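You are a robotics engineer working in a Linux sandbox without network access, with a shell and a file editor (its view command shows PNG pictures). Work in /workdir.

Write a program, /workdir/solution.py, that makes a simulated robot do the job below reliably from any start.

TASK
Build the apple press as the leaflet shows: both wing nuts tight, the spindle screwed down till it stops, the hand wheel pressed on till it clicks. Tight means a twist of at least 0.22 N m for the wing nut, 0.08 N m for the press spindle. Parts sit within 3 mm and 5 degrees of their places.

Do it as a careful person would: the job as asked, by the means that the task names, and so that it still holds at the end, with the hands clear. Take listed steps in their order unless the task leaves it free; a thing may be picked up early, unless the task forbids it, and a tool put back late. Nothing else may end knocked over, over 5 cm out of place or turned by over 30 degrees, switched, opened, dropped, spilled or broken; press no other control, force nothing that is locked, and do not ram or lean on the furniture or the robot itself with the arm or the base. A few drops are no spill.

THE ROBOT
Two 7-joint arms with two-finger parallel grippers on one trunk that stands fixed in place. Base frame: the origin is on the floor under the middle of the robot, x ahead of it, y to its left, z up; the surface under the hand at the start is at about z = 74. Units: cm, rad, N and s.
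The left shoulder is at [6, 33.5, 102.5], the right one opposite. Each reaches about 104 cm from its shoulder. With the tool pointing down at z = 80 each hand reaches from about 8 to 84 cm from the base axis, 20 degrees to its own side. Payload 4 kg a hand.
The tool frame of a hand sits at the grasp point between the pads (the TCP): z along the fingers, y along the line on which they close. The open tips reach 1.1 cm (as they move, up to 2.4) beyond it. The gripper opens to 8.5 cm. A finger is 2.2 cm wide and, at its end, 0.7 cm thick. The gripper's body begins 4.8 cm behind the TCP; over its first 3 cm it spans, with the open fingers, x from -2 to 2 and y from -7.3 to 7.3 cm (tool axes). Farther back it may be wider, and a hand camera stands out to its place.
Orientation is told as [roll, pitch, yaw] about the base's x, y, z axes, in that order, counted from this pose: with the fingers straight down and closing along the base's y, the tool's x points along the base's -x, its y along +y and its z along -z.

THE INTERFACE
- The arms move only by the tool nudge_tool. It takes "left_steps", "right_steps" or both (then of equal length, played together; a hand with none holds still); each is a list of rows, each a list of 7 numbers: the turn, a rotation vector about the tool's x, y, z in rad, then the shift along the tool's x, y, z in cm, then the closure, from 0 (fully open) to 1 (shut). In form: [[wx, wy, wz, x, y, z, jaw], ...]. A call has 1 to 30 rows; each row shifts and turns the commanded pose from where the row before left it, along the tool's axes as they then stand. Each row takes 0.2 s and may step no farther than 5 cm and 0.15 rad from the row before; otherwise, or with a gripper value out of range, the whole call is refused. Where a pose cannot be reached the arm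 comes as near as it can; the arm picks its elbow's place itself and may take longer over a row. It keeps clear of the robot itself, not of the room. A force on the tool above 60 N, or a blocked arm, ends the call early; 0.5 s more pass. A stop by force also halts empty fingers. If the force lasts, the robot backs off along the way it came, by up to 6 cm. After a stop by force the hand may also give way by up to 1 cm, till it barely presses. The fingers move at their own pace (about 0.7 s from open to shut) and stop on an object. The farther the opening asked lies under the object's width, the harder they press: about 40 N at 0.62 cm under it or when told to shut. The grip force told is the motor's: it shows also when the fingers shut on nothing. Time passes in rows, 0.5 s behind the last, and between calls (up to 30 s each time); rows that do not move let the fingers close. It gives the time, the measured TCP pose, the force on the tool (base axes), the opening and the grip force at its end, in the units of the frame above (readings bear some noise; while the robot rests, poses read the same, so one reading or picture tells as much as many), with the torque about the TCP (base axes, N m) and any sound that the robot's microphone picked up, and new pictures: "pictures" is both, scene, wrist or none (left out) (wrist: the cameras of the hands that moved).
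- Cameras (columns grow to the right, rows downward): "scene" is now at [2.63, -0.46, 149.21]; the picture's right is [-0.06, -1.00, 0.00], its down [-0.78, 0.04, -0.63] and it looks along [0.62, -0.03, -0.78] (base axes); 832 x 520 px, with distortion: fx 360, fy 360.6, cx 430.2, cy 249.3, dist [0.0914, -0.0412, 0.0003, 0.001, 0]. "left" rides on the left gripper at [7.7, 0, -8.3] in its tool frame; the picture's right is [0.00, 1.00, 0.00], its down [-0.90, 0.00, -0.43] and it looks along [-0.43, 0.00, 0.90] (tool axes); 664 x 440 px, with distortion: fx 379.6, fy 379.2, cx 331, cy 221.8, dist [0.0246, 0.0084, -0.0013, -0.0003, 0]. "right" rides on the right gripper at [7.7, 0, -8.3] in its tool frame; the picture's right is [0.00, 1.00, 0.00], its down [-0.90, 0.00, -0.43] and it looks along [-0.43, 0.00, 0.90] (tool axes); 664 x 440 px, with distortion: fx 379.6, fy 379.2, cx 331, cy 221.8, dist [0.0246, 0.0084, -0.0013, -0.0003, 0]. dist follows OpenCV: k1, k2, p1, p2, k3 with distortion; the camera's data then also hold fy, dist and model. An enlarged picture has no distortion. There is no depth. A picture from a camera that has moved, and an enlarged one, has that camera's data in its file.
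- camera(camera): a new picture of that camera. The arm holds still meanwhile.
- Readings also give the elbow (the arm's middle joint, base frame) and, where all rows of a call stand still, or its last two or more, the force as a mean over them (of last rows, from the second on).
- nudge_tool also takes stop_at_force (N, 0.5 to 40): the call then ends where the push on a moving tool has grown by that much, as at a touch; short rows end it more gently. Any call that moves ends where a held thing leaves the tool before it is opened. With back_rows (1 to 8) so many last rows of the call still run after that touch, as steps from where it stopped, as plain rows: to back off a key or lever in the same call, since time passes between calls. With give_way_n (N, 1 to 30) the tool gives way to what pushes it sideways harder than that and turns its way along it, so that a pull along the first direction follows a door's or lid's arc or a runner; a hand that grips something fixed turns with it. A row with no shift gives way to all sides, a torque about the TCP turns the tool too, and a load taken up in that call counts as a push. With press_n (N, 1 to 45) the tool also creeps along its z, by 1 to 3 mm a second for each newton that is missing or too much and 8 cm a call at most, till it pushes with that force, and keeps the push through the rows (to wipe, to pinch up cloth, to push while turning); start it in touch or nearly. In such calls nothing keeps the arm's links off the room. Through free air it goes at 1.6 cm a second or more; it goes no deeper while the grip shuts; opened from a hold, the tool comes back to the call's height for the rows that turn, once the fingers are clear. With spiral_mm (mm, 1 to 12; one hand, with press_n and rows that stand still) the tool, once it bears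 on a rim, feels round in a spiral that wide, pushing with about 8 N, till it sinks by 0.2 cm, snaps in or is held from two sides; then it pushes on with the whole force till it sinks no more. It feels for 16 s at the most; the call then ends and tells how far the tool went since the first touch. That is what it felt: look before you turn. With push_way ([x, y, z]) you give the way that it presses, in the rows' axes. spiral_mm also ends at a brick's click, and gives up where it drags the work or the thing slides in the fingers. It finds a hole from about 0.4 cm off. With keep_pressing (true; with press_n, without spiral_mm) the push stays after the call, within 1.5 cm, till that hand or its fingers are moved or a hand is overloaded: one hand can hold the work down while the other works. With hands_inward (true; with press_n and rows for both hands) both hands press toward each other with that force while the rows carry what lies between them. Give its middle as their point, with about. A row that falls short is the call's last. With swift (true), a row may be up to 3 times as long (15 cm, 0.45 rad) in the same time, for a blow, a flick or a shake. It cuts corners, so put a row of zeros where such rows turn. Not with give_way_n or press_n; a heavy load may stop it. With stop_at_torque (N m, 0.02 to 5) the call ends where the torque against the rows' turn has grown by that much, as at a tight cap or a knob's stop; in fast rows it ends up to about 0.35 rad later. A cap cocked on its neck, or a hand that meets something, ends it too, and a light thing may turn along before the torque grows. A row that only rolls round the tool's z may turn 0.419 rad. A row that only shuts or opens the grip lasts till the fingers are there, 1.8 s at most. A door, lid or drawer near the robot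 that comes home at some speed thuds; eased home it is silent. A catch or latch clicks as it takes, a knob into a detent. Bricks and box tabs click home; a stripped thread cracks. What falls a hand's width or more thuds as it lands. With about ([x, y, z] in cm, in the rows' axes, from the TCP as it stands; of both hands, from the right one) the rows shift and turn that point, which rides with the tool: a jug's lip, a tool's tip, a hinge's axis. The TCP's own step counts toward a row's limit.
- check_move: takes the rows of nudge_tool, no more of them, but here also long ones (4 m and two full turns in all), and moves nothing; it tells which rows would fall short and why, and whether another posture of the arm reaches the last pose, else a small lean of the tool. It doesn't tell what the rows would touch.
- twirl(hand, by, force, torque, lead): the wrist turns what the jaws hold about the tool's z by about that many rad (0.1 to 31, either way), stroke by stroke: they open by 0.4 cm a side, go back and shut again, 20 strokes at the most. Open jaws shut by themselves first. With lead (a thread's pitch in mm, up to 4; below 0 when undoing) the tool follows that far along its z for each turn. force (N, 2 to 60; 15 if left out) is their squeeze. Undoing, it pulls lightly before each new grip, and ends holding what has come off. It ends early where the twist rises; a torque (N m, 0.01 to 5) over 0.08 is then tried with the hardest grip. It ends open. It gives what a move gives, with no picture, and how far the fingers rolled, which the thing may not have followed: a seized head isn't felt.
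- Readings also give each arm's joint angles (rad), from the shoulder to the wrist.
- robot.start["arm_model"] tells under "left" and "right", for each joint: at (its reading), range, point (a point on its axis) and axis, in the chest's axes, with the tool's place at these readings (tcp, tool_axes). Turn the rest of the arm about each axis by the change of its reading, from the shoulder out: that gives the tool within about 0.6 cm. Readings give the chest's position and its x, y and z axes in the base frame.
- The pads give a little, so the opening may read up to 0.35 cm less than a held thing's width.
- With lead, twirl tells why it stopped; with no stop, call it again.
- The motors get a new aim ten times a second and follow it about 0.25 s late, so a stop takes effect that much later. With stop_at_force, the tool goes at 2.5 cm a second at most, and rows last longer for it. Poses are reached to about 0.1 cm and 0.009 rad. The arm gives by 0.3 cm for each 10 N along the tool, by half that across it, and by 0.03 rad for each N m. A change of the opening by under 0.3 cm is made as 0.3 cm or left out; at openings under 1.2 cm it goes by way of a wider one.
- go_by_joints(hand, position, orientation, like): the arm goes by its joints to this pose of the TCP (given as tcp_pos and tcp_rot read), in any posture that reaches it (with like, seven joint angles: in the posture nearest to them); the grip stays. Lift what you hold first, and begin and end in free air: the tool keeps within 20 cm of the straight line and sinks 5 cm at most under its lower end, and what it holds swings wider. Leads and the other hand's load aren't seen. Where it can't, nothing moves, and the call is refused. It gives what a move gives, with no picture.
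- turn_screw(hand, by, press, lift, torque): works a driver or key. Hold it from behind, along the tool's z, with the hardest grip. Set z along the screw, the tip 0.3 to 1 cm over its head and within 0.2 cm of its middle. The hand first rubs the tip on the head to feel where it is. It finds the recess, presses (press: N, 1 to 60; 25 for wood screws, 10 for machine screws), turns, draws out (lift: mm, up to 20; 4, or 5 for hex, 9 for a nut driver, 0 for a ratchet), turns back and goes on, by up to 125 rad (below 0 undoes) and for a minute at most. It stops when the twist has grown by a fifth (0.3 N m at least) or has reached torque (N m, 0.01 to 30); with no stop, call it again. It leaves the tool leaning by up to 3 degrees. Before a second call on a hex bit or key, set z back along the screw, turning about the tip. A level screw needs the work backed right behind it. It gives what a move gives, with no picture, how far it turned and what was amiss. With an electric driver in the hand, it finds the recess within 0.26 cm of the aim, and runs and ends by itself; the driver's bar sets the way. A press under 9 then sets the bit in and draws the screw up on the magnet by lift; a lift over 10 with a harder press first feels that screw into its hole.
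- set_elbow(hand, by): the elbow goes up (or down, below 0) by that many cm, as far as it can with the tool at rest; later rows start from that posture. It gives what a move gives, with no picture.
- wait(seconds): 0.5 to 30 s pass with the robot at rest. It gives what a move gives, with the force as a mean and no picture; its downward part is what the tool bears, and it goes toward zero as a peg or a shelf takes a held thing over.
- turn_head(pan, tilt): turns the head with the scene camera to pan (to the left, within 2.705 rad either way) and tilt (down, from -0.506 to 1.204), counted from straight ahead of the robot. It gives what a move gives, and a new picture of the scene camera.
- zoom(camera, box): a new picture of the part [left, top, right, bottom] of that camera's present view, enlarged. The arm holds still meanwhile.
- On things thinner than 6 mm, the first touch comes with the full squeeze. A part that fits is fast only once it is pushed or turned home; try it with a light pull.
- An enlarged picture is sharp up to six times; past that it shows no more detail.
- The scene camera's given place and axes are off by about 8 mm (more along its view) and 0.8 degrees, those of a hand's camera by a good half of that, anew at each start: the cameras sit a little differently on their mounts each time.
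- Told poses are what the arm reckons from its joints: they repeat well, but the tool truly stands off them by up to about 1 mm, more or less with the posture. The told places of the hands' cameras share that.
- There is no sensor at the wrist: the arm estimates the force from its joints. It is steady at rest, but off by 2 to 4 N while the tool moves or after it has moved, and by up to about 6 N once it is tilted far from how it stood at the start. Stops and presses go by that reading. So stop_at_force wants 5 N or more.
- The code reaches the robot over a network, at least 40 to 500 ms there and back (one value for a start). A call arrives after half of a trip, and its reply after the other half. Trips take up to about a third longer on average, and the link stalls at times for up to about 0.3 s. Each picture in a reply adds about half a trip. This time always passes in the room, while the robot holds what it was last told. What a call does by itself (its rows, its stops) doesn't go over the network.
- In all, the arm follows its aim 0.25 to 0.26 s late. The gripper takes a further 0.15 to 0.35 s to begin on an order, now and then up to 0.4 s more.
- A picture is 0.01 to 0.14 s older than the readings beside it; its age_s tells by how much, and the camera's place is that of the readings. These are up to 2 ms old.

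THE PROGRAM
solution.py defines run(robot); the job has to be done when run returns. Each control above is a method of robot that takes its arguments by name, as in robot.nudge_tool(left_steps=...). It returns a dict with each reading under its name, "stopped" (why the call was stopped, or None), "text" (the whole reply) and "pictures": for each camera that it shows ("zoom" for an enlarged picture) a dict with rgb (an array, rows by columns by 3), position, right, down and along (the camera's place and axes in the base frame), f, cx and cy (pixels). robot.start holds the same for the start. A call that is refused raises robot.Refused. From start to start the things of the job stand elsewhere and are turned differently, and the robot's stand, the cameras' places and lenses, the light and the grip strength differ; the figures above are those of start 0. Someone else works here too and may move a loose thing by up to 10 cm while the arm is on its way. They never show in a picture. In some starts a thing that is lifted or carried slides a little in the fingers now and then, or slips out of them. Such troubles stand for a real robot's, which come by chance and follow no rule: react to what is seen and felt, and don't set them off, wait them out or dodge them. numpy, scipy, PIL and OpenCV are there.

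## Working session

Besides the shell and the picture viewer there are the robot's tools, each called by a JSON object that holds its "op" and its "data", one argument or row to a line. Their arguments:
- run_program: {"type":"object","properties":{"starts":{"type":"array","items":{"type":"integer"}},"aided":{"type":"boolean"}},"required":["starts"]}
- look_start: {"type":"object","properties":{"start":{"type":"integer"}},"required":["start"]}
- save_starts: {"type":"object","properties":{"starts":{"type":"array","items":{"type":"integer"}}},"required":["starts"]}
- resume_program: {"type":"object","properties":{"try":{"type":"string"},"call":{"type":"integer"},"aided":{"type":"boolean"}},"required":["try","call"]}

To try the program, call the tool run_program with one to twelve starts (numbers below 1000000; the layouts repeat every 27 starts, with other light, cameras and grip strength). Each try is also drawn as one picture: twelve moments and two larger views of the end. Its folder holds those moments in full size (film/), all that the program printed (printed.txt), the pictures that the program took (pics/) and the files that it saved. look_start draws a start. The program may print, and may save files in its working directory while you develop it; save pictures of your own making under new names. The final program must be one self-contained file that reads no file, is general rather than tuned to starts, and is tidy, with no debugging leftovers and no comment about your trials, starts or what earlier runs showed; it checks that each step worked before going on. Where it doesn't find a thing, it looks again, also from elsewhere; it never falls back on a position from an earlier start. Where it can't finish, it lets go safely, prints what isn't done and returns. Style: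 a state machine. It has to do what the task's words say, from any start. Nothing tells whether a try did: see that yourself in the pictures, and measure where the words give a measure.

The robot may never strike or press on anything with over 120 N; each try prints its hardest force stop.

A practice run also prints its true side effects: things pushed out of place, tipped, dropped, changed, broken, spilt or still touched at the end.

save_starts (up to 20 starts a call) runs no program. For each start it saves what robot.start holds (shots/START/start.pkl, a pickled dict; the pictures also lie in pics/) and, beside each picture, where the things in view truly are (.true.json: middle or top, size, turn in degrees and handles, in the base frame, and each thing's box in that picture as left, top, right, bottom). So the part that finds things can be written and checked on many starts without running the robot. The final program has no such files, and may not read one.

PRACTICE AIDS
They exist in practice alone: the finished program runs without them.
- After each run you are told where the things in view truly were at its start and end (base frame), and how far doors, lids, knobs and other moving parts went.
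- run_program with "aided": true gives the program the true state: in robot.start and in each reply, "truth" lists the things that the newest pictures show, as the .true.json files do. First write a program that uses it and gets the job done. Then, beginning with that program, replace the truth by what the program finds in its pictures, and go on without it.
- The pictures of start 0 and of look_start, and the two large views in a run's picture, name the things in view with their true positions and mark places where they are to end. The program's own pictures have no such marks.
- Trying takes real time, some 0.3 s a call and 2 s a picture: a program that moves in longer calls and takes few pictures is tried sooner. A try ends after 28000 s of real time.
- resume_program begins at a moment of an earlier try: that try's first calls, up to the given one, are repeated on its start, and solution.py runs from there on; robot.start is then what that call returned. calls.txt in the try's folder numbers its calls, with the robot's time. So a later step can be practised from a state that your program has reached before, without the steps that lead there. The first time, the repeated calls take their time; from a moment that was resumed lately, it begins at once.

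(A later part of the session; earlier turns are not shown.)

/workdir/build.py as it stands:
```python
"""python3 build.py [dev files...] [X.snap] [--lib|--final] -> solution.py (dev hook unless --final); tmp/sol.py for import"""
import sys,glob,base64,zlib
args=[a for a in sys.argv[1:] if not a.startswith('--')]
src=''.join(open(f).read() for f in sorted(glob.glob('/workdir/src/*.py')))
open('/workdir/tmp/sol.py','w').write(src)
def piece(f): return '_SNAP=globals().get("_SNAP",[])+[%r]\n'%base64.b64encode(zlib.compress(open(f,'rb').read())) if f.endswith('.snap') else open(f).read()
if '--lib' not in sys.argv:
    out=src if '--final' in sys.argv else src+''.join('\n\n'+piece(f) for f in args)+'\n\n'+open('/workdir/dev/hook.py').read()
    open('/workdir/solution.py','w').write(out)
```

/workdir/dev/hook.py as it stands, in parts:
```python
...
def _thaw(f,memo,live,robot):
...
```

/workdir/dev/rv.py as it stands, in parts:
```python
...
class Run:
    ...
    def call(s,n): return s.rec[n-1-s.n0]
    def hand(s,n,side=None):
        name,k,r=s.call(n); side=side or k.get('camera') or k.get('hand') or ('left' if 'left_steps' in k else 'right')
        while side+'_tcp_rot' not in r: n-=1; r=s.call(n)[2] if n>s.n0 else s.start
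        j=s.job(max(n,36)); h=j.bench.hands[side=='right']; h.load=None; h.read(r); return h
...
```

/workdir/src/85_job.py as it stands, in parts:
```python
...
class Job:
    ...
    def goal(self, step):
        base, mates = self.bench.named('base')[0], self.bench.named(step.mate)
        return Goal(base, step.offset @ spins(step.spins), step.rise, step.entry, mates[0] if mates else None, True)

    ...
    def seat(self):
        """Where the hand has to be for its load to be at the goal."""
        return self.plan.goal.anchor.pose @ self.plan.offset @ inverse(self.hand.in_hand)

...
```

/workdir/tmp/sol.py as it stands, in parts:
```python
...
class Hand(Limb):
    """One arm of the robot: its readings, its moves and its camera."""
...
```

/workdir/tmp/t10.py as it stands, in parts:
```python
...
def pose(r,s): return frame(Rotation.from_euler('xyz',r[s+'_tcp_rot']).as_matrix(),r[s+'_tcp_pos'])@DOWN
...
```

```bash
cd /workdir; cut -c1-150 runs/040_start142/log.txt | tr -s ' ' | sed 's/<nudge_tool> stopped in//; s/ col 0.00//' | awk '/FORCE/{n++; last=$0; next} {if(n){print n" x "last; n=0} print}' | head -120
```

```text
[378 0] resume, off 0.111
[378 0] >> review
[382 700] match cup sup 0.74 n 171 d [-0.049 0.155 -0.119] deg [0. 0. 0.]
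[382 700] match base sup 0.69 n 168 d [-0.267 -0.067 -0.037] deg [ 0. 0. -0.]
[382 700] match base sup 0.68 n 166 d [-0.102 0.206 -0.243] deg [0. 0. 0.9]
[382 700] match hoop sup 0.94 n 242 d [ 0.247 -0.13 -0.094] deg [0. 0. 0.]
[382 700] match hoop sup 0.98 n 242 d [ 0.167 -0.034 0.203] deg [0. 0. 0.]
[382 700] match plate sup 0.83 n 140 d [ 0.187 -0.196 0.043] deg [0. 0. 0.]
[382 700] match plate sup 0.75 n 140 d [ 0.234 -0.033 0.088] deg [0. 0. 0.]
[382 700] review hoop [ 0.207 -0.082] plate [ 0.211 -0.114] cpu 2
[382 700] >> centre
[385 707] match hoop sup 0.99 n 65 d [ 0.173 0.145 -0.197] deg [0. 0. 0.]
[388 711] match hoop sup 0.77 n 37 d [ 0.188 0.265 -0.188] deg [0. 0. 0.]
[391 714] match hoop sup 0.86 n 18 d [ 0.295 0.192 -0.125] deg [0. 0. 0.]
[394 719] >> review
[398 725] match cup sup 0.73 n 172 d [-0.094 -0.026 -0.243] deg [0. 0. 0.]
[398 725] match base sup 0.72 n 168 d [-0.274 -0.121 -0.033] deg [ 0. 0. -0.]
[398 725] match base sup 0.62 n 168 d [-0.023 0.168 -0.33 ] deg [0. 0. 0.4]
[398 725] match hoop sup 0.96 n 242 d [ 0.085 0.138 -0.127] deg [0. 0. 0.]
[398 725] match hoop sup 0.99 n 243 d [-0.132 0.276 0.214] deg [0. 0. 0.]
[398 725] match plate sup 0.88 n 140 d [ 0.18 -0.199 0.022] deg [0. 0. 0.]
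[398 725] match plate sup 0.72 n 140 d [ 0.192 -0.091 0.008] deg [0. 0. 0.]
[398 725] review hoop [-0.024 0.207] plate [ 0.186 -0.145] cpu 2
[398 725] >> centre
[401 732] match hoop sup 0.94 n 70 d [-0.067 0.129 -0.094] deg [0. 0. 0.]
[404 736] match hoop sup 0.76 n 55 d [-0.074 0.287 -0.142] deg [0. 0. 0.]
[407 738] match hoop sup 0.82 n 34 d [ 0.214 0.349 -0.102] deg [0. 0. 0.]
[410 743] >> review
[414 748] match cup sup 0.71 n 172 d [-0.058 -0.042 -0.251] deg [0. 0. 0.]
[414 748] match base sup 0.70 n 168 d [-0.231 -0.155 -0.064] deg [ 0. 0. -0.1]
[414 748] match base sup 0.69 n 167 d [-0.007 0.189 -0.295] deg [0. 0. 0.4]
[414 748] match hoop sup 0.93 n 242 d [ 0.218 0.041 -0.094] deg [0. 0. 0.]
[414 748] match hoop sup 0.97 n 243 d [0.014 0.169 0.214] deg [0. 0. 0.]
[414 748] match plate sup 0.85 n 140 d [ 0.186 -0.192 0.031] deg [0. 0. 0.]
[414 748] match plate sup 0.78 n 140 d [ 0.206 -0.092 -0.004] deg [0. 0. 0.]
[414 748] review hoop [0.116 0.105] plate [ 0.196 -0.142] cpu 2
[414 748] >> centre
[417 755] match hoop sup 1.00 n 56 d [-0.187 0.14 -0.122] deg [0. 0. 0.]
[420 759] match hoop sup 1.00 n 49 d [-0.129 0.101 -0.183] deg [0. 0. 0.]
[423 762] match hoop sup 0.95 n 22 d [ 0.005 -0.056 -0.054] deg [0. 0. 0.]
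[426 766] >> review
[432 776] match cup sup 0.78 n 172 d [-0.072 0.045 -0.159] deg [0. 0. 0.]
[432 776] match base sup 0.74 n 168 d [-0.28 -0.129 -0.078] deg [ 0. 0. -0.1]
[432 776] match base sup 0.62 n 166 d [-0. 0.11 -0.195] deg [0. 0. 0.4]
[432 776] match hoop sup 0.94 n 242 d [ 0.301 -0.059 -0.133] deg [0. 0. 0.]
[432 776] match hoop sup 0.97 n 242 d [0.1 0.074 0.231] deg [0. 0. 0.]
[432 776] match plate sup 0.84 n 140 d [ 0.181 -0.192 0.009] deg [0. 0. 0.]
[432 776] match plate sup 0.78 n 140 d [ 0.214 -0.097 -0.013] deg [0. 0. 0.]
[432 776] review hoop [0.201 0.008] plate [ 0.198 -0.145] cpu 2
[432 776] >> centre
[435 785] match hoop sup 1.00 n 76 d [-0.104 -0.019 -0.199] deg [0. 0. 0.]
[438 789] match hoop sup 0.93 n 47 d [-0.113 0.037 -0.199] deg [0. 0. 0.]
[441 792] match hoop sup 0.82 n 33 d [-0.157 0.094 -0.1 ] deg [0. 0. 0.]
[444 797] >> review
[448 803] match cup sup 0.80 n 172 d [-0.092 -0.01 -0.25 ] deg [0. 0. 0.]
[448 803] match base sup 0.83 n 168 d [-0.187 -0.11 -0.343] deg [0. 0. 0.2]
[448 803] match base sup 0.67 n 168 d [-0.006 0.112 -0.166] deg [0. 0. 0.4]
[448 803] match hoop sup 0.95 n 243 d [0.025 0.029 0.14 ] deg [0. 0. 0.]
[448 803] match hoop sup 0.98 n 242 d [-0.122 0.187 0.243] deg [0. 0. 0.]
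[448 803] match plate sup 0.82 n 140 d [ 0.233 -0.087 0.07 ] deg [0. 0. 0.]
[448 803] match plate sup 0.78 n 140 d [ 0.216 -0.083 0. ] deg [0. 0. 0.]
[448 803] review hoop [-0.048 0.108] plate [ 0.225 -0.085] cpu 2
[448 803] >> centre
[450 810] swing left drift 0.43 -> 0.00 True
[452 813] match hoop sup 0.92 n 70 d [-0.081 0.06 -0.139] deg [0. 0. 0.]
[455 817] match hoop sup 0.81 n 53 d [-0.097 0.164 -0.19 ] deg [0. 0. 0.]
[458 820] match hoop sup 0.85 n 32 d [ 0.239 0.188 -0.106] deg [0. 0. 0.]
[461 825] >> review
[465 830] match cup sup 0.74 n 171 d [-0.095 0.128 -0.19 ] deg [0. 0. 0.]
[465 830] match base sup 0.68 n 168 d [-0.267 -0.116 -0.071] deg [ 0. 0. -0.1]
[465 830] match base sup 0.67 n 168 d [-0.021 0.165 -0.285] deg [0. 0. 0.4]
[465 830] match hoop sup 0.94 n 242 d [ 0.252 -0.028 -0.137] deg [0. 0. 0.]
[465 830] match hoop sup 0.98 n 242 d [0.037 0.103 0.222] deg [0. 0. 0.]
[465 830] match plate sup 0.81 n 140 d [ 0.176 -0.186 0.019] deg [0. 0. 0.]
[465 830] match plate sup 0.83 n 140 d [ 0.209 -0.089 -0.019] deg [0. 0. 0.]
[465 830] review hoop [0.145 0.038] plate [ 0.193 -0.138] cpu 2
[465 830] >> centre
[468 838] match plate sup 0.82 n 149 d [ 0.182 0.07 -0.03 ] deg [0. 0. 0.]
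[471 843] match plate sup 0.80 n 143 d [ 0.171 0.099 -0.131] deg [0. 0. 0.]
[474 846] match plate sup 0.76 n 125 d [ 0.247 0.156 -0.044] deg [0. 0. 0.]
[477 850] >> review
[481 856] match cup sup 0.81 n 173 d [-0.15 0.03 -0.184] deg [0. 0. 0.]
[481 856] match base sup 0.80 n 168 d [-0.245 -0.126 -0.344] deg [ 0. 0. -0.1]
[481 856] match base sup 0.60 n 168 d [-0.031 0.088 -0.232] deg [0. 0. 0.4]
[481 856] match hoop sup 0.95 n 242 d [ 0.174 -0.042 0.129] deg [0. 0. 0.]
[481 856] match hoop sup 0.98 n 242 d [0.029 0.11 0.233] deg [0. 0. 0.]
[481 856] match plate sup 0.80 n 140 d [ 0.034 -0.016 0.043] deg [0. 0. 0.]
[481 856] match plate sup 0.75 n 140 d [-0.019 -0.025 -0.02 ] deg [0. 0. 0.]
[481 856] review hoop [0.102 0.034] plate [ 0.008 -0.02 ] cpu 2
[481 856] == PLAN 14 beam [ 51.31 -10.648 74. ] left w 3.4 cost 0.7 lean 15 15 
[485 865] match beam sup 0.92 n 211 d [-0.032 -0.115 -0.074] deg [0. 0. 0.3] col 0.72
[488 870] match beam sup 0.86 n 108 d [-0.081 0.189 -0.157] deg [0. 0. 0.] col 0.76
[490 873] grasp gap 3.400 sq 42.500 F [ 0.4 -0.5 -4.7] cpu 0
[494 878] match beam sup 0.81 n 87 d [-0.101 0.217 -0.176] deg [ 0. -0.1 -0. ]
[494 878] match base sup 0.47 n 145 d [0.026 0.037 0. ] deg [0. 0. 0.]
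[494 878] match base sup 0.46 n 145 d [0.027 0.036 0. ] deg [0. 0. 0.]
15 x [525 925]  row 5 (left hand): FORCE F [-0.3 -1. -4.3] T [ 0.05 0.06 -0.21]
[525 925] !! TROUBLE in insert : the beam does not go in
[525 925] >> recover
[530 932] match beam sup 0.97 n 90 d [ 0.002 0.086 -0.088] deg [2.8 1.2 0.1]
1 x [532 939]  row 23 (left hand): FORCE F [ 3.2 -0.4 -3.9] T [ 0.12 0.2 -0.23]
[532 939] insert d [ 0.05 -0.039 -0.249] deg [-0.3 -0.1 -0.1] cpu 0
[537 943] match beam sup 0.89 n 351 d [ 0.092 -0.162 -0.112] deg [0. 0. 0.] col 0.74
[537 943] truth cross beam [ 0.13 -0.075 0.186] -69.000 tilt 0 [74.0, 76.0]
[537 943] choose cpu 41
[537 943] == PLAN 14 beam [ 51.37 -10.925 73.814] left w 3.6 cost 1.1 lean 0 0 STAGE
[539 975] match beam sup 1.00 n 189 d [ 0.083 0.086 -0.144] deg [-0.4 -0. 0. ]
[542 980] match beam sup 1.00 n 98 d [-0.067 0.075 0.016] deg [-0. 0. 0.1]
[544 984] grasp gap 3.400 sq 43.600 F [ 1.9 0.4 -4.6] cpu 0
[546 986] match beam sup 0.96 n 89 d [-0.106 0.179 0.013] deg [ 0.3 -0.3 0.4]
1 x [548 991]  row 17 (left hand): FORCE F [ 2.3 -0.9 -2.4] T [-0.01 0.45 -0.26]
[548 991] insert d [ 0.012 0.008 -0.306] deg [ 0. -0. 0.3] cpu 0
[553 995] match beam sup 0.80 n 316 d [-0.045 -0.115 -0.126] deg [0. 0. 0.4] col 0.90
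[553 995] match beam sup 0.22 n 459 d [-0.06 -0.158 0. ] deg [ 0. 0. 15.4] col 0.37
[553 995] match beam sup 0.18 n 320 d [-0.076 -0.14 -0.011] deg [ 0. 0. -17.9] col 0.45
[553 995] truth cross beam [ 0.045 -0.185 0.126] -128.000 tilt 0 [74.0, 76.0]
[553 995] == PLAN 14 beam [ 51.955 -12.115 73.874] left w 3.4 cost 1.4 lean 28 28 
[555 1000] match beam sup 1.00 n 220 d [ 0.064 0.02 -0.056] deg [0. 0. 0.1] col 0.89
[558 1005] match beam sup 0.97 n 121 d [-0.025 0.072 -0.037] deg [0. 0. 0.]
[560 1009] grasp gap 3.400 sq 43.800 F [ 1.5 -0.8 -5.7] cpu 0
```

```bash
cd /workdir; cut -c1-150 runs/040_start142/log.txt | tr -s ' ' | sed 's/<nudge_tool> stopped in//; s/ col 0.00//' | awk '/FORCE/{n++; last=$0; next} {if(n){print n" x "last; n=0} print}' | tail -n +121 | cut -c1-110; python3 build.py --final; python3 tmp/lint.py; cp solution.py tmp/final_041.py; rm -rf tmp/src_041; cp -r src tmp/src_041
```

```text
[564 1015] match beam sup 0.92 n 100 d [-0.085 -0.023 -0.123] deg [-0.7 -0. 0. ]
[564 1015] match base sup 0.62 n 155 d [-0.241 0.112 0. ] deg [0. 0. 0.]
1 x [567 1025]  row 29 (left hand): FORCE F [ 1.1 0. -2.4] T [-0.02 0.19 -0.19]
[567 1025] insert d [-0.091 -0.064 -0.21 ] deg [-0.7 0.1 0.2] cpu 0
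[572 1029] match beam sup 0.90 n 355 d [-0.031 -0.103 -0.212] deg [-1. -0.5 0.3]
[572 1029] truth cross beam [-0.09 -0.286 0.05 ] -90.000 tilt 0 [92.4, 94.4]
[572 1029] == PLAN 15 nut [84.336 -1.719 74.75 ] left w 4.0 cost 3.1 lean 32 58 
[575 1034] match nut sup 0.83 n 230 d [-0.286 0.015 -0.031] deg [ 0. 0. -4.] col 1.00
[578 1038] match nut sup 0.78 n 204 d [ 0.007 0.048 -0.064] deg [ 0. 0. -0.4] col 1.00
[580 1042] grasp gap 4.010 sq 39.600 F [ 0.3 -2.6 -1.7] cpu 0
[585 1053] match nut sup 0.77 n 185 d [ 0.028 0.209 -0.011] deg [ 0.2 -0.9 0.1]
[585 1053] match beam sup 0.26 n 81 d [-0.073 0.021 0. ] deg [0. 0. 0.]
[585 1053] match beam sup 0.41 n 83 d [0.379 0.179 0. ] deg [0. 0. 0.]
1 x [587 1057]  row 13 (left hand): FORCE F [ 3.3 -1.9 0.9] T [0.27 0.2 0.1 ]
[587 1057] insert d [0.087 0.051 0.357] deg [-0. -0.4 0. ] cpu 0
[588 1057] match nut sup 0.76 n 178 d [ 0.058 0.07 -0.07 ] deg [-0.2 0.4 0. ]
[588 1057] match nut sup 0.60 n 203 d [ 0.019 0.049 -0.235] deg [-4.1 7.2 0. ]
[588 1057] match nut sup 0.59 n 165 d [0.198 0.147 0.032] deg [ 3.6 -6.3 -0. ]
[588 1057] match nut sup 0.21 n 198 d [ 0.028 0.047 -0.156] deg [-0.2 0.4 0. ]
[588 1057] match nut sup 0.38 n 145 d [0.02 0.029 0.197] deg [ 1.6 -2.8 -0. ]
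[588 1057] match nut sup 0.21 n 193 d [-0.001 0.021 -0.171] deg [-1.2 2.2 0. ]
[588 1057] match nut sup 0.19 n 139 d [ 0.027 0.05 -0.083] deg [ 0.4 -0.7 -0. ]
[589 1060] <nudge_tool> heard: thud F [ 3.4 -2.2 0.1] T [0.39 0.24 0.13]
[593 1063] match nut sup 0.16 n 466 d [-0.128 0.242 0.294] deg [-1.6 0.7 0.2]
[593 1063] !! TROUBLE in inspect : the nut is not seen where it should be
[593 1063] >> recover
[594 1065] >> search
[603 1080] match base sup 0.45 n 1052 d [ 0.059 -0.193 0. ] deg [0. 0. 0.]
[603 1080] match base sup 0.44 n 1044 d [ 0.233 -0.168 0. ] deg [0. 0. 0.]
[603 1080] match rack sup 0.52 n 361 d [ 0.202 -0.343 0. ] deg [0. 0. 0.]
[603 1080] match base sup 0.56 n 1055 d [ 0.017 0.063 -0.171] deg [0. 0. 0.8]
[603 1080] match nut sup 0.10 n 803 d [-0.234 -0.339 0.001] deg [0. 0. 0.4]
[603 1080] hunt nut [72.168 6.571 80.176] tilt 114 truth basket stave [-3.068 3.529 4.324] tilt 0 
[603 1080] search cpu 17
[603 1080] == PLAN 15 nut [51.636 7.697 74.753] left w 4.0 cost 7.4 lean 16 16 STAGE
[606 1111] match nut sup 0.84 n 209 d [-0.155 0.527 -0.021] deg [-0. 0. -5.] col 1.00
[606 1111] == PLAN 15 nut [51.481 8.224 74.733] left w 4.0 cost 12.3 lean 3 3 STAGE
[608 1119] match nut sup 0.85 n 191 d [-0.082 -0.021 -0.036] deg [-0. -0. -0.2] col 1.00
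[611 1123] match nut sup 0.83 n 169 d [ 0.008 0.015 -0.116] deg [-0. -0. 0.] col 1.00
[612 1125] !! TROUBLE in grasp : the fingers missed the nut
[612 1125] >> recover
[614 1129] >> search
[623 1142] match base sup 0.58 n 935 d [0.073 0.066 0. ] deg [0. 0. 0.]
[623 1142] match rack sup 0.68 n 449 d [-0.11 -0.106 0. ] deg [0. 0. 0.]
[623 1142] match nut sup 0.70 n 872 d [ 0.367 -0.413 -0.151] deg [-0. -0. 0.] col 0.99
[623 1142] hunt nut [52.725 8.053 74.506] tilt 92 truth wing nut [-0.225 -0.053 0.194] tilt 90 
[623 1142] search cpu 15
[623 1142] == PLAN 15 nut [51.76 7.792 74.75 ] right w 4.0 cost 7.5 lean 40 40 STAGE
[625 1169] swing left drift 0.54 -> 0.01 True
[628 1174] match nut sup 0.85 n 195 d [-0.362 -0.076 -0.003] deg [-0. -0. -0.4] col 1.00
[631 1178] match nut sup 0.79 n 224 d [0.028 0.017 0.016] deg [ 0. -0. -0.1] col 0.97
[633 1182] grasp gap 4.010 sq 39.100 F [-0.3 -0.8 -0.8] cpu 0
[637 1188] match nut sup 0.78 n 197 d [ 0.021 -0.004 0.166] deg [-2.5 -0. -0.3]
1 x [639 1194]  row 16 (right hand): FORCE F [ 1.3 -4.6 2.6] T [0.24 0.11 0.64]
[639 1194] insert d [-0.002 0.084 0.087] deg [ 0.5 -0.1 0. ] cpu 0
[644 1198] match nut sup 0.67 n 392 d [ 0.054 -0.039 -0.039] deg [-0. -0. -0.2] col 1.00
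[644 1198] truth wing nut [-0.058 0.146 -0.011] 180.000 tilt 90 [74.0, 75.5]
[644 1198] == PLAN 15 nut [52.054 26.954 74.711] left w 4.0 cost 2.0 lean 24 66 
[647 1208] swing right drift 0.84 -> 0.00 True
[650 1212] match nut sup 0.88 n 223 d [ 0.051 0.539 -0.088] deg [ 0. -0. 0.5] col 0.72
[653 1217] match nut sup 0.91 n 208 d [-0.043 -0.213 -0.079] deg [0. 0. 0.1] col 0.33
[655 1220] grasp gap 4.010 sq 37.400 F [ 0.2 -1.1 -1. ] cpu 0
[660 1233] match nut sup 0.80 n 187 d [ 0.011 0.052 -0.365] deg [ 0.2 -0.1 1.1]
[660 1233] match beam sup 0.68 n 70 d [-0.279 0.013 0. ] deg [0. 0. 0.]
1 x [662 1238]  row 14 (left hand): FORCE F [ 0.7 -2.5 0.1] T [0.36 0.15 0.04]
[662 1238] insert d [-0.045 -0.012 0.097] deg [-0. -0.1 0.1] cpu 0
[663 1238] match nut sup 0.73 n 186 d [-0.006 -0.01 -0.054] deg [ 0. 1. -0.]
[663 1238] match nut sup 0.71 n 188 d [ 0.364 -0.014 0.02 ] deg [ -0.2 -14.5 0.1]
[663 1238] match nut sup 0.68 n 183 d [-0.288 -0.014 -0.316] deg [ 0.2 14.6 -0.1]
[663 1238] match nut sup 0.24 n 199 d [ 0.037 -0.01 0.014] deg [ 0. 0.9 -0. ]
[663 1238] match nut sup 0.28 n 217 d [-0.175 -0.016 -0.1 ] deg [ 0. 2.5 -0. ]
[663 1238] match nut sup 0.15 n 194 d [ 0.089 -0.001 0.02 ] deg [-0. -0.8 0. ]
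[663 1238] match nut sup 0.29 n 183 d [-0.227 -0.014 -0.151] deg [ 0. 1.1 -0. ]
[668 1245] match nut sup 0.76 n 422 d [-0.134 -0.024 0.256] deg [ 0.1 -0.6 2.3]
[668 1245] truth wing nut [ 0.101 -0.211 -0.034] 92.000 tilt 0 [95.1, 97.3]
[668 1245] choose cpu 85
[668 1245] == PLAN 16 nut [71.256 6.662 80.578] right w 1.8 cost 3.6 lean 52 52 STAGE
[670 1281] swing left drift 0.85 -> 0.02 True
[673 1286] match nut sup 0.85 n 163 d [-0.216 -0.112 0.095] deg [-0.5 1.7 0.5]
[676 1290] match nut sup 0.88 n 156 d [-0.009 -0.038 0.057] deg [ 0. -0. 0.1]
[677 1292]  row 2 (right hand): the held thing left the tool; the commanded pose is now the measured one F [ 0
[677 1292] !! TROUBLE in grasp : the fingers missed the nut
[677 1292] >> recover
[679 1295] >> search
[689 1312] match base sup 0.72 n 1001 d [ 0.246 -0.178 0. ] deg [0. 0. 0.]
[689 1312] match rack sup 0.43 n 367 d [ 0.203 -0.13 0. ] deg [0. 0. 0.]
[689 1312] match rack sup 0.43 n 369 d [ 0.258 -0.181 0. ] deg [0. 0. 0.]
[689 1312] match nut sup 0.29 n 356 d [-0.534 0.624 -0.052] deg [-0. 0. -2.8]
[689 1312] hunt nut [72.327 7.191 80.088] tilt 91 truth basket stave [-3.227 2.909 4.412] tilt 0 
[689 1312] search cpu 15
[689 1312] choose cpu 92
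[689 1312] == PLAN 16 nut [71.847 8.068 80.107] right w 1.3 cost 7.3 lean 52 52 STAGE
[693 1351] match nut sup 0.86 n 219 d [-0.183 -0.116 0.177] deg [-0.4 -0.9 -0.7]
[693 1351] choose cpu 95
[693 1351] == PLAN 16 nut [71.664 7.952 80.285] right w 1.3 cost 7.5 lean 52 52 STAGE
[695 1382] match nut sup 0.87 n 221 d [-0.015 -0.016 0.058] deg [-0.3 0.4 0.2]
[698 1387] match nut sup 0.74 n 178 d [ 0.008 -0.078 0.04 ] deg [ 0. 0. -0.]
[700 1391] grasp gap 0.950 sq 43.500 F [ 1. -2.7 0.1] cpu 0
[705 1400] match nut sup 0.36 n 147 d [-0.005 -0.063 0.039] deg [ 0.6 -0.2 -0.2]
1 x [707 1405]  row 16 (right hand): FORCE F [-0.3 -1.2 2.3] T [-0.26 0.05 0.59]
[707 1405] insert d [ 0.062 0.055 -0.138] deg [ 0. -0.1 -0.2] cpu 0
[712 1410] match nut sup 0.86 n 441 d [ 0.44 -0.091 -0.052] deg [-0. 0. -9.] col 0.99
[712 1410] match nut sup 0.86 n 441 d [ 0.441 -0.091 -0.052] deg [ 0. -0. 19.6] col 0.99
[712 1410] match nut sup 0.17 n 437 d [ 0.002 0.327 -0.001] deg [ -0. 0. -20.9] col 1.00
[712 1410] truth steel juice cup [ 3.516 -8.734 2.277] -61.000 tilt 0 [75.2, 78.8]
[712 1410] == PLAN 16 nut [52.476 24.915 74.728] left w 4.0 cost 2.2 lean 20 70 
[717 1423] match nut sup 0.86 n 219 d [-0.203 0.07 -0.062] deg [0. 0. 0.] col 0.50
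[720 1427] match nut sup 0.87 n 209 d [ 0.039 0.06 -0.11 ] deg [-0. 0. -0.2] col 0.28
[722 1431] grasp gap 4.010 sq 37.800 F [ 3.8 -0.2 -0.1] cpu 0
[726 1440] match nut sup 0.91 n 194 d [0.171 0.108 0.072] deg [ 0.4 -0.5 -1. ]
[726 1440] match beam sup 0.72 n 53 d [-0.091 0.015 0. ] deg [0. 0. 0.]
1 x [728 1446]  row 16 (left hand): FORCE F [ 3. -1.4 2.4] T [ 0.33 0.44 -0.14]
[728 1446] insert d [-0.041 0.124 -0.218] deg [ 0. -0.2 0.1] cpu 0
[729 1446] match nut sup 0.91 n 193 d [ 0.003 -0.026 -0.015] deg [-0.2 0.3 -0. ]
[729 1446] match nut sup 0.32 n 194 d [-0.063 -0.053 -0.062] deg [-0.1 0.1 -0. ]
[729 1446] match nut sup 0.91 n 191 d [-0.219 -0.161 -0.19 ] deg [-9. 14.6 -0. ]
[729 1446] match nut sup 0.25 n 191 d [-0.077 -0.06 -0.002] deg [-0.7 1.1 -0. ]
[729 1446] match nut sup 0.32 n 181 d [ 0.038 -0.003 -0.027] deg [-1.2 2. -0. ]
[729 1446] match nut sup 0.24 n 187 d [0.027 0.01 0.045] deg [ 0.7 -1.1 0. ]
[729 1446] match nut sup 0.29 n 181 d [0.103 0.038 0.05 ] deg [ 1.1 -1.8 0. ]
[734 1451] match nut sup 0.57 n 432 d [-0.045 0.116 -0.204] deg [-0. -0. -0.1]
[734 1451] truth cross beam [ 0.003 -10.287 -2.375] -90.000 tilt 0 [92.4, 94.4]
[734 1451] dev stop
[734 1451] cpu 426.061
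lines 2344 long [] trail []
once []
takes {'costs'}
attrs never read {'doubt'}
['# A part begins in the first of its rests, and can be put down in any of them.', '# moving', '# looking', "print(f'Setback: {trouble}.')", '# getting to know the table', '# choosing what to do', '# moving a part', '# looking the press over', '# fastening', '# when something goes wrong, and at the end', "print(f'Not done: {undone}.')", "print(f'Not done: the {thing.name} is {np.linalg.norm(self.offsets[thing]):.2f} cm off its place.')", "print('The apple press is built.')"]
```

```bash
cd /workdir; cat > tmp/v7.py <<'E'
import sys; sys.path[:0]=['/workdir/dev','/workdir/tmp']
from rv import *; from rv import _thaw
cv2.setNumThreads(1); Hand.ground=None
def num(f): return int(os.path.basename(f)[:4])
def load(f): top,memo,_,_=pickle.load(open(f,'rb')); return _thaw(top,memo,{},None)
out=[]
for d in sorted(glob.glob('/workdir/runs/0[234][02379]_start1[0-9][0-9]')):
    try: R=Run(os.path.basename(d))
    except Exception as e: continue
    for i,f in enumerate(R.snaps):
        if '_insert' not in f or num(f)<300: continue
        ji=load(f)
        if not ji.plan.goal.final or ji.thing.name!='nut': continue
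        ja=load([g for g in R.snaps[:i] if '_align' in g][-1]); h=ji.hand; seat=ji.seat(); n1=num(R.snaps[i+1])
        hs=[R.call(k)[2][h.side+'_tcp_pos'][2]-seat[2,3] for k in range(num(f)+1,n1+1,2)]
        dz=(h.pose@h.in_hand-h.pose@ja.hand.in_hand)[2,3]
        out.append('%s%s L%d dz%+.2f:%s'%(d[-3:],h.side[0],np.degrees(acos(-h.pose[2,2])),dz,' '.join('%+.2f'%x for x in hs)))
print(' | '.join(out))
E
python3 tmp/v7.py; python3 - <<'E'
import cv2,numpy as np
d='/workdir/runs/040_start142/dbg/'
fs=('0494','0585','0588','0660','0663','0729')
ims=[cv2.resize(cv2.imread(d+f+'.jpg'),(560,371)) for f in fs]
for f,i in zip(fs,ims): cv2.putText(i,f,(5,20),0,0.7,(255,255,0),2)
cv2.imwrite('/workdir/tmp/a.png',np.vstack([np.hstack(ims[k:k+2]) for k in range(0,len(ims),2)]))
E
```

```text
100l L66 dz-0.08:+0.11 | 100r L66 dz-0.04:-0.05 | 101r L66 dz-0.10:+0.55 +0.64 +0.60 -0.01 | 101r L70 dz+0.04:+0.04 | 102l L66 dz+0.00:+0.04 | 102r L69 dz-0.03:-0.04 | 103r L65 dz-0.06:+0.04 | 103r L66 dz-0.13:-0.01 | 104l L66 dz-0.12:+0.02 | 104r L66 dz-0.06:+0.03 | 105r L66 dz-0.01:+0.67 +0.00 | 105r L65 dz+0.04:-0.09 | 106r L66 dz-0.15:+0.01 | 106r L66 dz-0.05:+0.03 | 107r L66 dz+0.14:-0.01 | 107r L66 dz+0.17:-0.04 | 108r L66 dz-0.13:-0.00 | 108r L66 dz-0.11:+0.08 | 109l L61 dz-0.13:+0.69 +0.68 +0.69 +0.69 +0.05 | 110r L66 dz+0.03:-0.01 | 110r L65 dz+0.09:+0.08 | 111r L70 dz-0.03:-0.06 | 111r L70 dz+0.01:-0.03 | 112l L65 dz-0.09:+0.08 | 113r L65 dz-0.01:+0.03 | 113r L66 dz-0.07:+0.10 | 114r L65 dz-0.04:-0.01 | 114r L70 dz-0.07:+0.01 | 115l L60 dz-0.12:+0.06 | 115l L58 dz+0.01:-0.01 | 116l L66 dz+0.10:+0.55 +0.73 +0.74 +0.11 | 116r L70 dz-0.06:+0.02 | 117r L53 dz-0.02:+0.04 | 117l L65 dz-0.04:+0.05 | 118r L66 dz+0.12:-0.00 | 118r L66 dz-0.09:+0.63 +0.63 +0.10 | 119r L66 dz+0.03:-0.00 | 119l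 L65 dz-0.09:-0.10 | 120r L65 dz+0.04:+0.02 | 120l L61 dz+0.05:-0.08 | 121l L70 dz-0.04:-0.03 | 121r L70 dz+0.06:-0.01 | 122l L69 dz-0.10:-0.10 | 122r L70 dz-0.05:+0.70 +0.72 +0.69 +0.70 +0.38 +0.73 +0.70 +0.69 +0.71 +0.70 +0.71 +0.05 | 122l L18 dz-0.15:-0.07 | 123r L66 dz-0.09:-0.12 | 123r L65 dz-0.07:+0.01 | 124r L65 dz-0.06:+0.06 | 124r L66 dz-0.11:+0.68 +0.51 +0.70 +0.02 | 125l L70 dz-0.02:+0.54 +0.56 +0.56 -0.10 | 125l L66 dz-0.07:+0.02 | 126r L65 dz-0.09:-0.17 | 126r L38 dz+0.03:+0.04 | 127l L63 dz-0.11:+0.20 | 127r L63 dz-0.04:-0.00 | 129l L66 dz+0.03:-0.02 | 129r L70 dz+0.02:-0.07 | 148l L70 dz+0.02:+0.01 | 148l L25 dz-0.12:+0.08 | 142l L57 dz-0.01:+0.35 | 142l L65 dz-0.37:+0.09 | 142l L69 dz+0.07:-0.22
```

View /workdir/tmp/a.png

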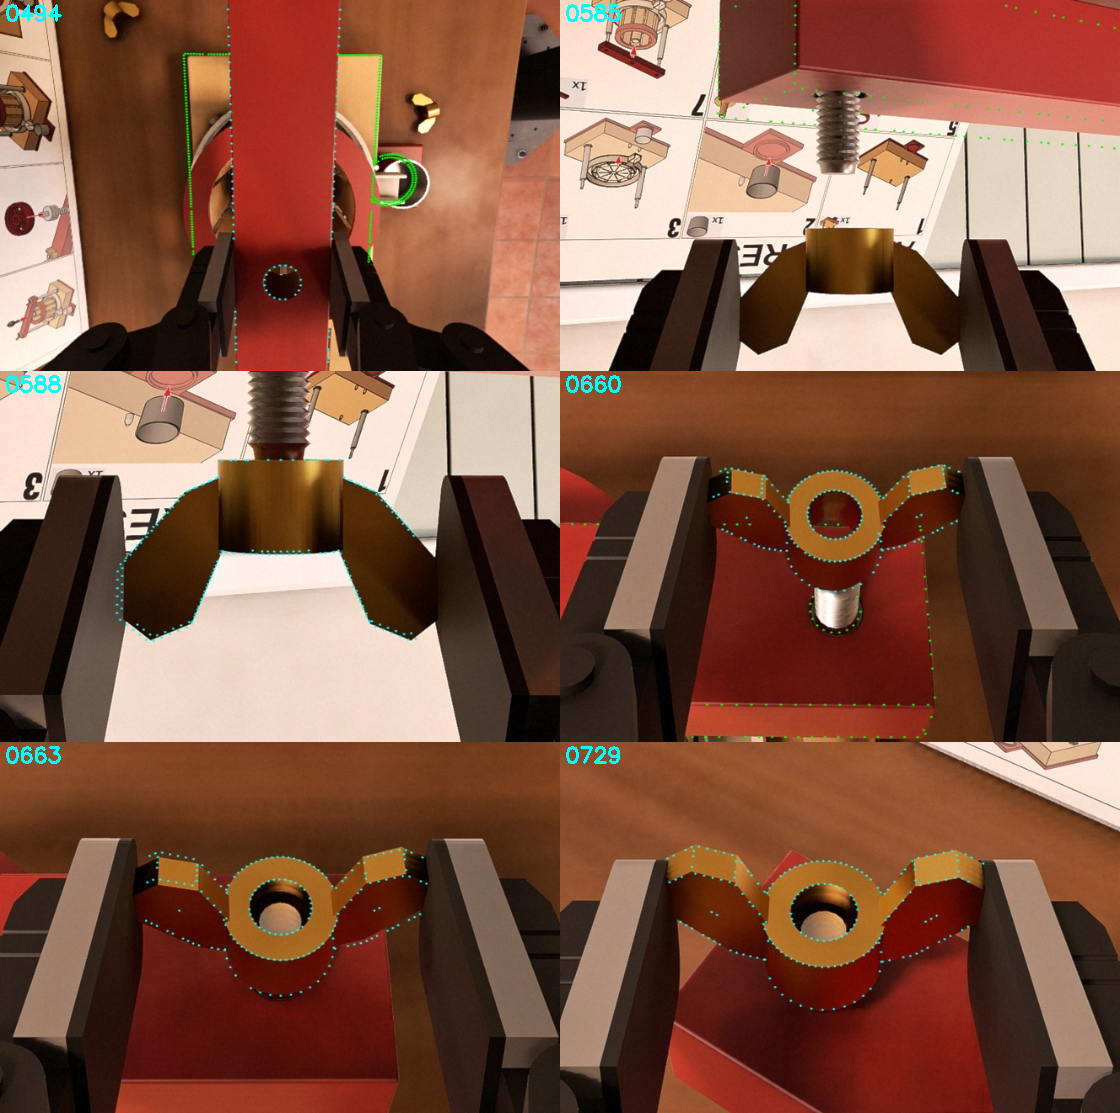

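```bash
cd /workdir && ls src && grep -n "reach_nut'" src/85_job* && grep -n "def verify" -A32 src/85_job* && grep -n "def seeds" -A32 src/*
```

```text
10_geometry.py
20_shapes.py
30_vision.py
40_arm.py
50_hand.py
60_parts.py
70_plans.py
75_bench.py
85_job.py
34:         *[Step('nut', 'beam', shift((*at, LEAD_IN)), 24, 1.4, 0.35, 'reach_nut') for at in POSTS],
326:    def verify(self):
327-        """Looks whether the part has gone in, or has only given way by turning between the fingers."""
328-        views = [self.hand.view(grown(self.thing.skin(), 1.5))]
329-        straight, *swung = (self.match_load(views, (0.08, 0.03, 0.08), (0, 0.04, 0), swing).support
330-                            for swing in (0.0, -0.3, 0.3, -0.55, 0.55, -0.8, 0.8))
331-        if straight < max(swung) - 0.1:
332-            raise Trouble(f'the {self.thing.name} has turned between the fingers')
333-        return self.release
334-
335-    def release(self):
336-        hand, thing, (*_, grip, goal, offset) = self.hand, self.thing, self.plan
337-        hand.open_to(grip.width + grip.spare)
338-        hand.load, thing.pose = None, goal.anchor.pose @ offset
339-        thing.carrier, thing.rise = None if goal.anchor is self.bench else goal.anchor, max(goal.rise, LIFT)
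340-        hand.slide(backed(hand.aim, BACK_OFF), 0.6)
341-        return self.inspect
342-
343-    def inspect(self):
344-        """Looks whether the part is where it should be. If it is not, it will be taken again."""
345-        bench, hand, thing, goal = self.bench, self.hand, self.thing, self.plan.goal
346-        views = [hand.view(grown(thing.skin(), 1.5))]
347-        bench.go(hand, bench.vantage(hand, backed(hand.aim, -BACK_OFF)))
348-        views.append(hand.view(grown(thing.skin(), 1.5)))
349-        if not thing.carrier:
350-            turns = (0.0, -0.5, 0.5) if self.plan.grip.rough else (0.0,)
351-            thing.pose = bench.confirm(views, thing, spreads((0.3, 0.3, 0.03), (0, 0, 0.1)), turns)
352-            return self.choose
353-        seen = bench.confirm(views, thing, spreads((0.12, 0.12, 0.2), (0.025, 0.025, 0.02)))
354-        if not goal.final or not self.fits(thing, seen):
355-            thing.pose = seen
356-            if goal.final:
357-                raise Trouble(f'the {thing.name} does not sit right')
358-            return self.choose
src/30_vision.py:352:    def seeds(self, count):
src/30_vision.py-353-        """Poses turned at random, round a point and at the places which show the shape's colour."""
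src/30_vision.py-354-        grid = self.chart.grid[::2, ::2]
src/30_vision.py-355-        places = np.vstack([np.dstack([grid, np.full(grid.shape[:2], TABLE + z)]) for z in np.arange(0.7, 14, 1.3)])
src/30_vision.py-356-        heat = sum(np.maximum(sample(field, view.project(places))[..., 0], -0.3) for view, field in self.fields(0.15))
src/30_vision.py-357-        hot = places.reshape(-1, 3)[np.argsort(-heat.ravel())[:1500]]
src/30_vision.py-358-        points = np.r_[self.random.choice(hot, count), self.near + self.random.normal(size=(count, 3)) * 3.5]
src/30_vision.py-359-        rotations = Rotation.random(2 * count, random_state=self.random).as_matrix()
src/30_vision.py-360-        offsets = self.middle - self.random.choice(self.shape.skin, 2 * count)
src/30_vision.py-361-        return self.above_table(rotations, points + (rotations @ offsets[..., None])[..., 0])
src/30_vision.py-362-
src/30_vision.py-363-    def search(self):
src/30_vision.py-364-        """The best few poses, bred from the seeds in smaller and smaller steps."""
src/30_vision.py-365-        size, poses = np.ptp(self.shape.skin, axis=0).max(), self.seeds(10000)
src/30_vision.py-366-        scores = self.scores(poses, self.fields(0.3))
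src/30_vision.py-367-        for count, step in ((300, 1.0), (150, 0.6), (70, 0.35), (30, 0.2), (12, 0.12)):
src/30_vision.py-368-            poses, fields = poses[np.argsort(-scores)], self.fields(0.3 * step)
src/30_vision.py-369-            cells = np.c_[(poses[:, :3, :3] @ self.middle + poses[:, :3, 3]) / 2, 2 * poses[:, :3, 2]].round()
src/30_vision.py-370-            poses = poses[np.sort(np.unique(cells, axis=0, return_index=True)[1])[:count]]
src/30_vision.py-371-            for _ in range(5):
src/30_vision.py-372-                brood = np.repeat(poses, 20, 0)
src/30_vision.py-373-                steps = step * self.random.normal(size=(len(brood), 6)) * (self.random.random((len(brood), 6)) < 0.6)
src/30_vision.py-374-                steps[::20] = 0
src/30_vision.py-375-                brood = self.above_table(Rotation.from_rotvec(steps[:, 3:] * 3 / size).as_matrix() @ brood[:, :3, :3],
src/30_vision.py-376-                                         brood[:, :3, :3] @ self.middle + brood[:, :3, 3] + steps[:, :3])
src/30_vision.py-377-                rivals = self.scores(brood, fields).reshape(-1, 20)
src/30_vision.py-378-                poses, scores = brood[20 * np.arange(len(poses)) + rivals.argmax(1)], rivals.max(1)
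src/30_vision.py-379-        return poses
```

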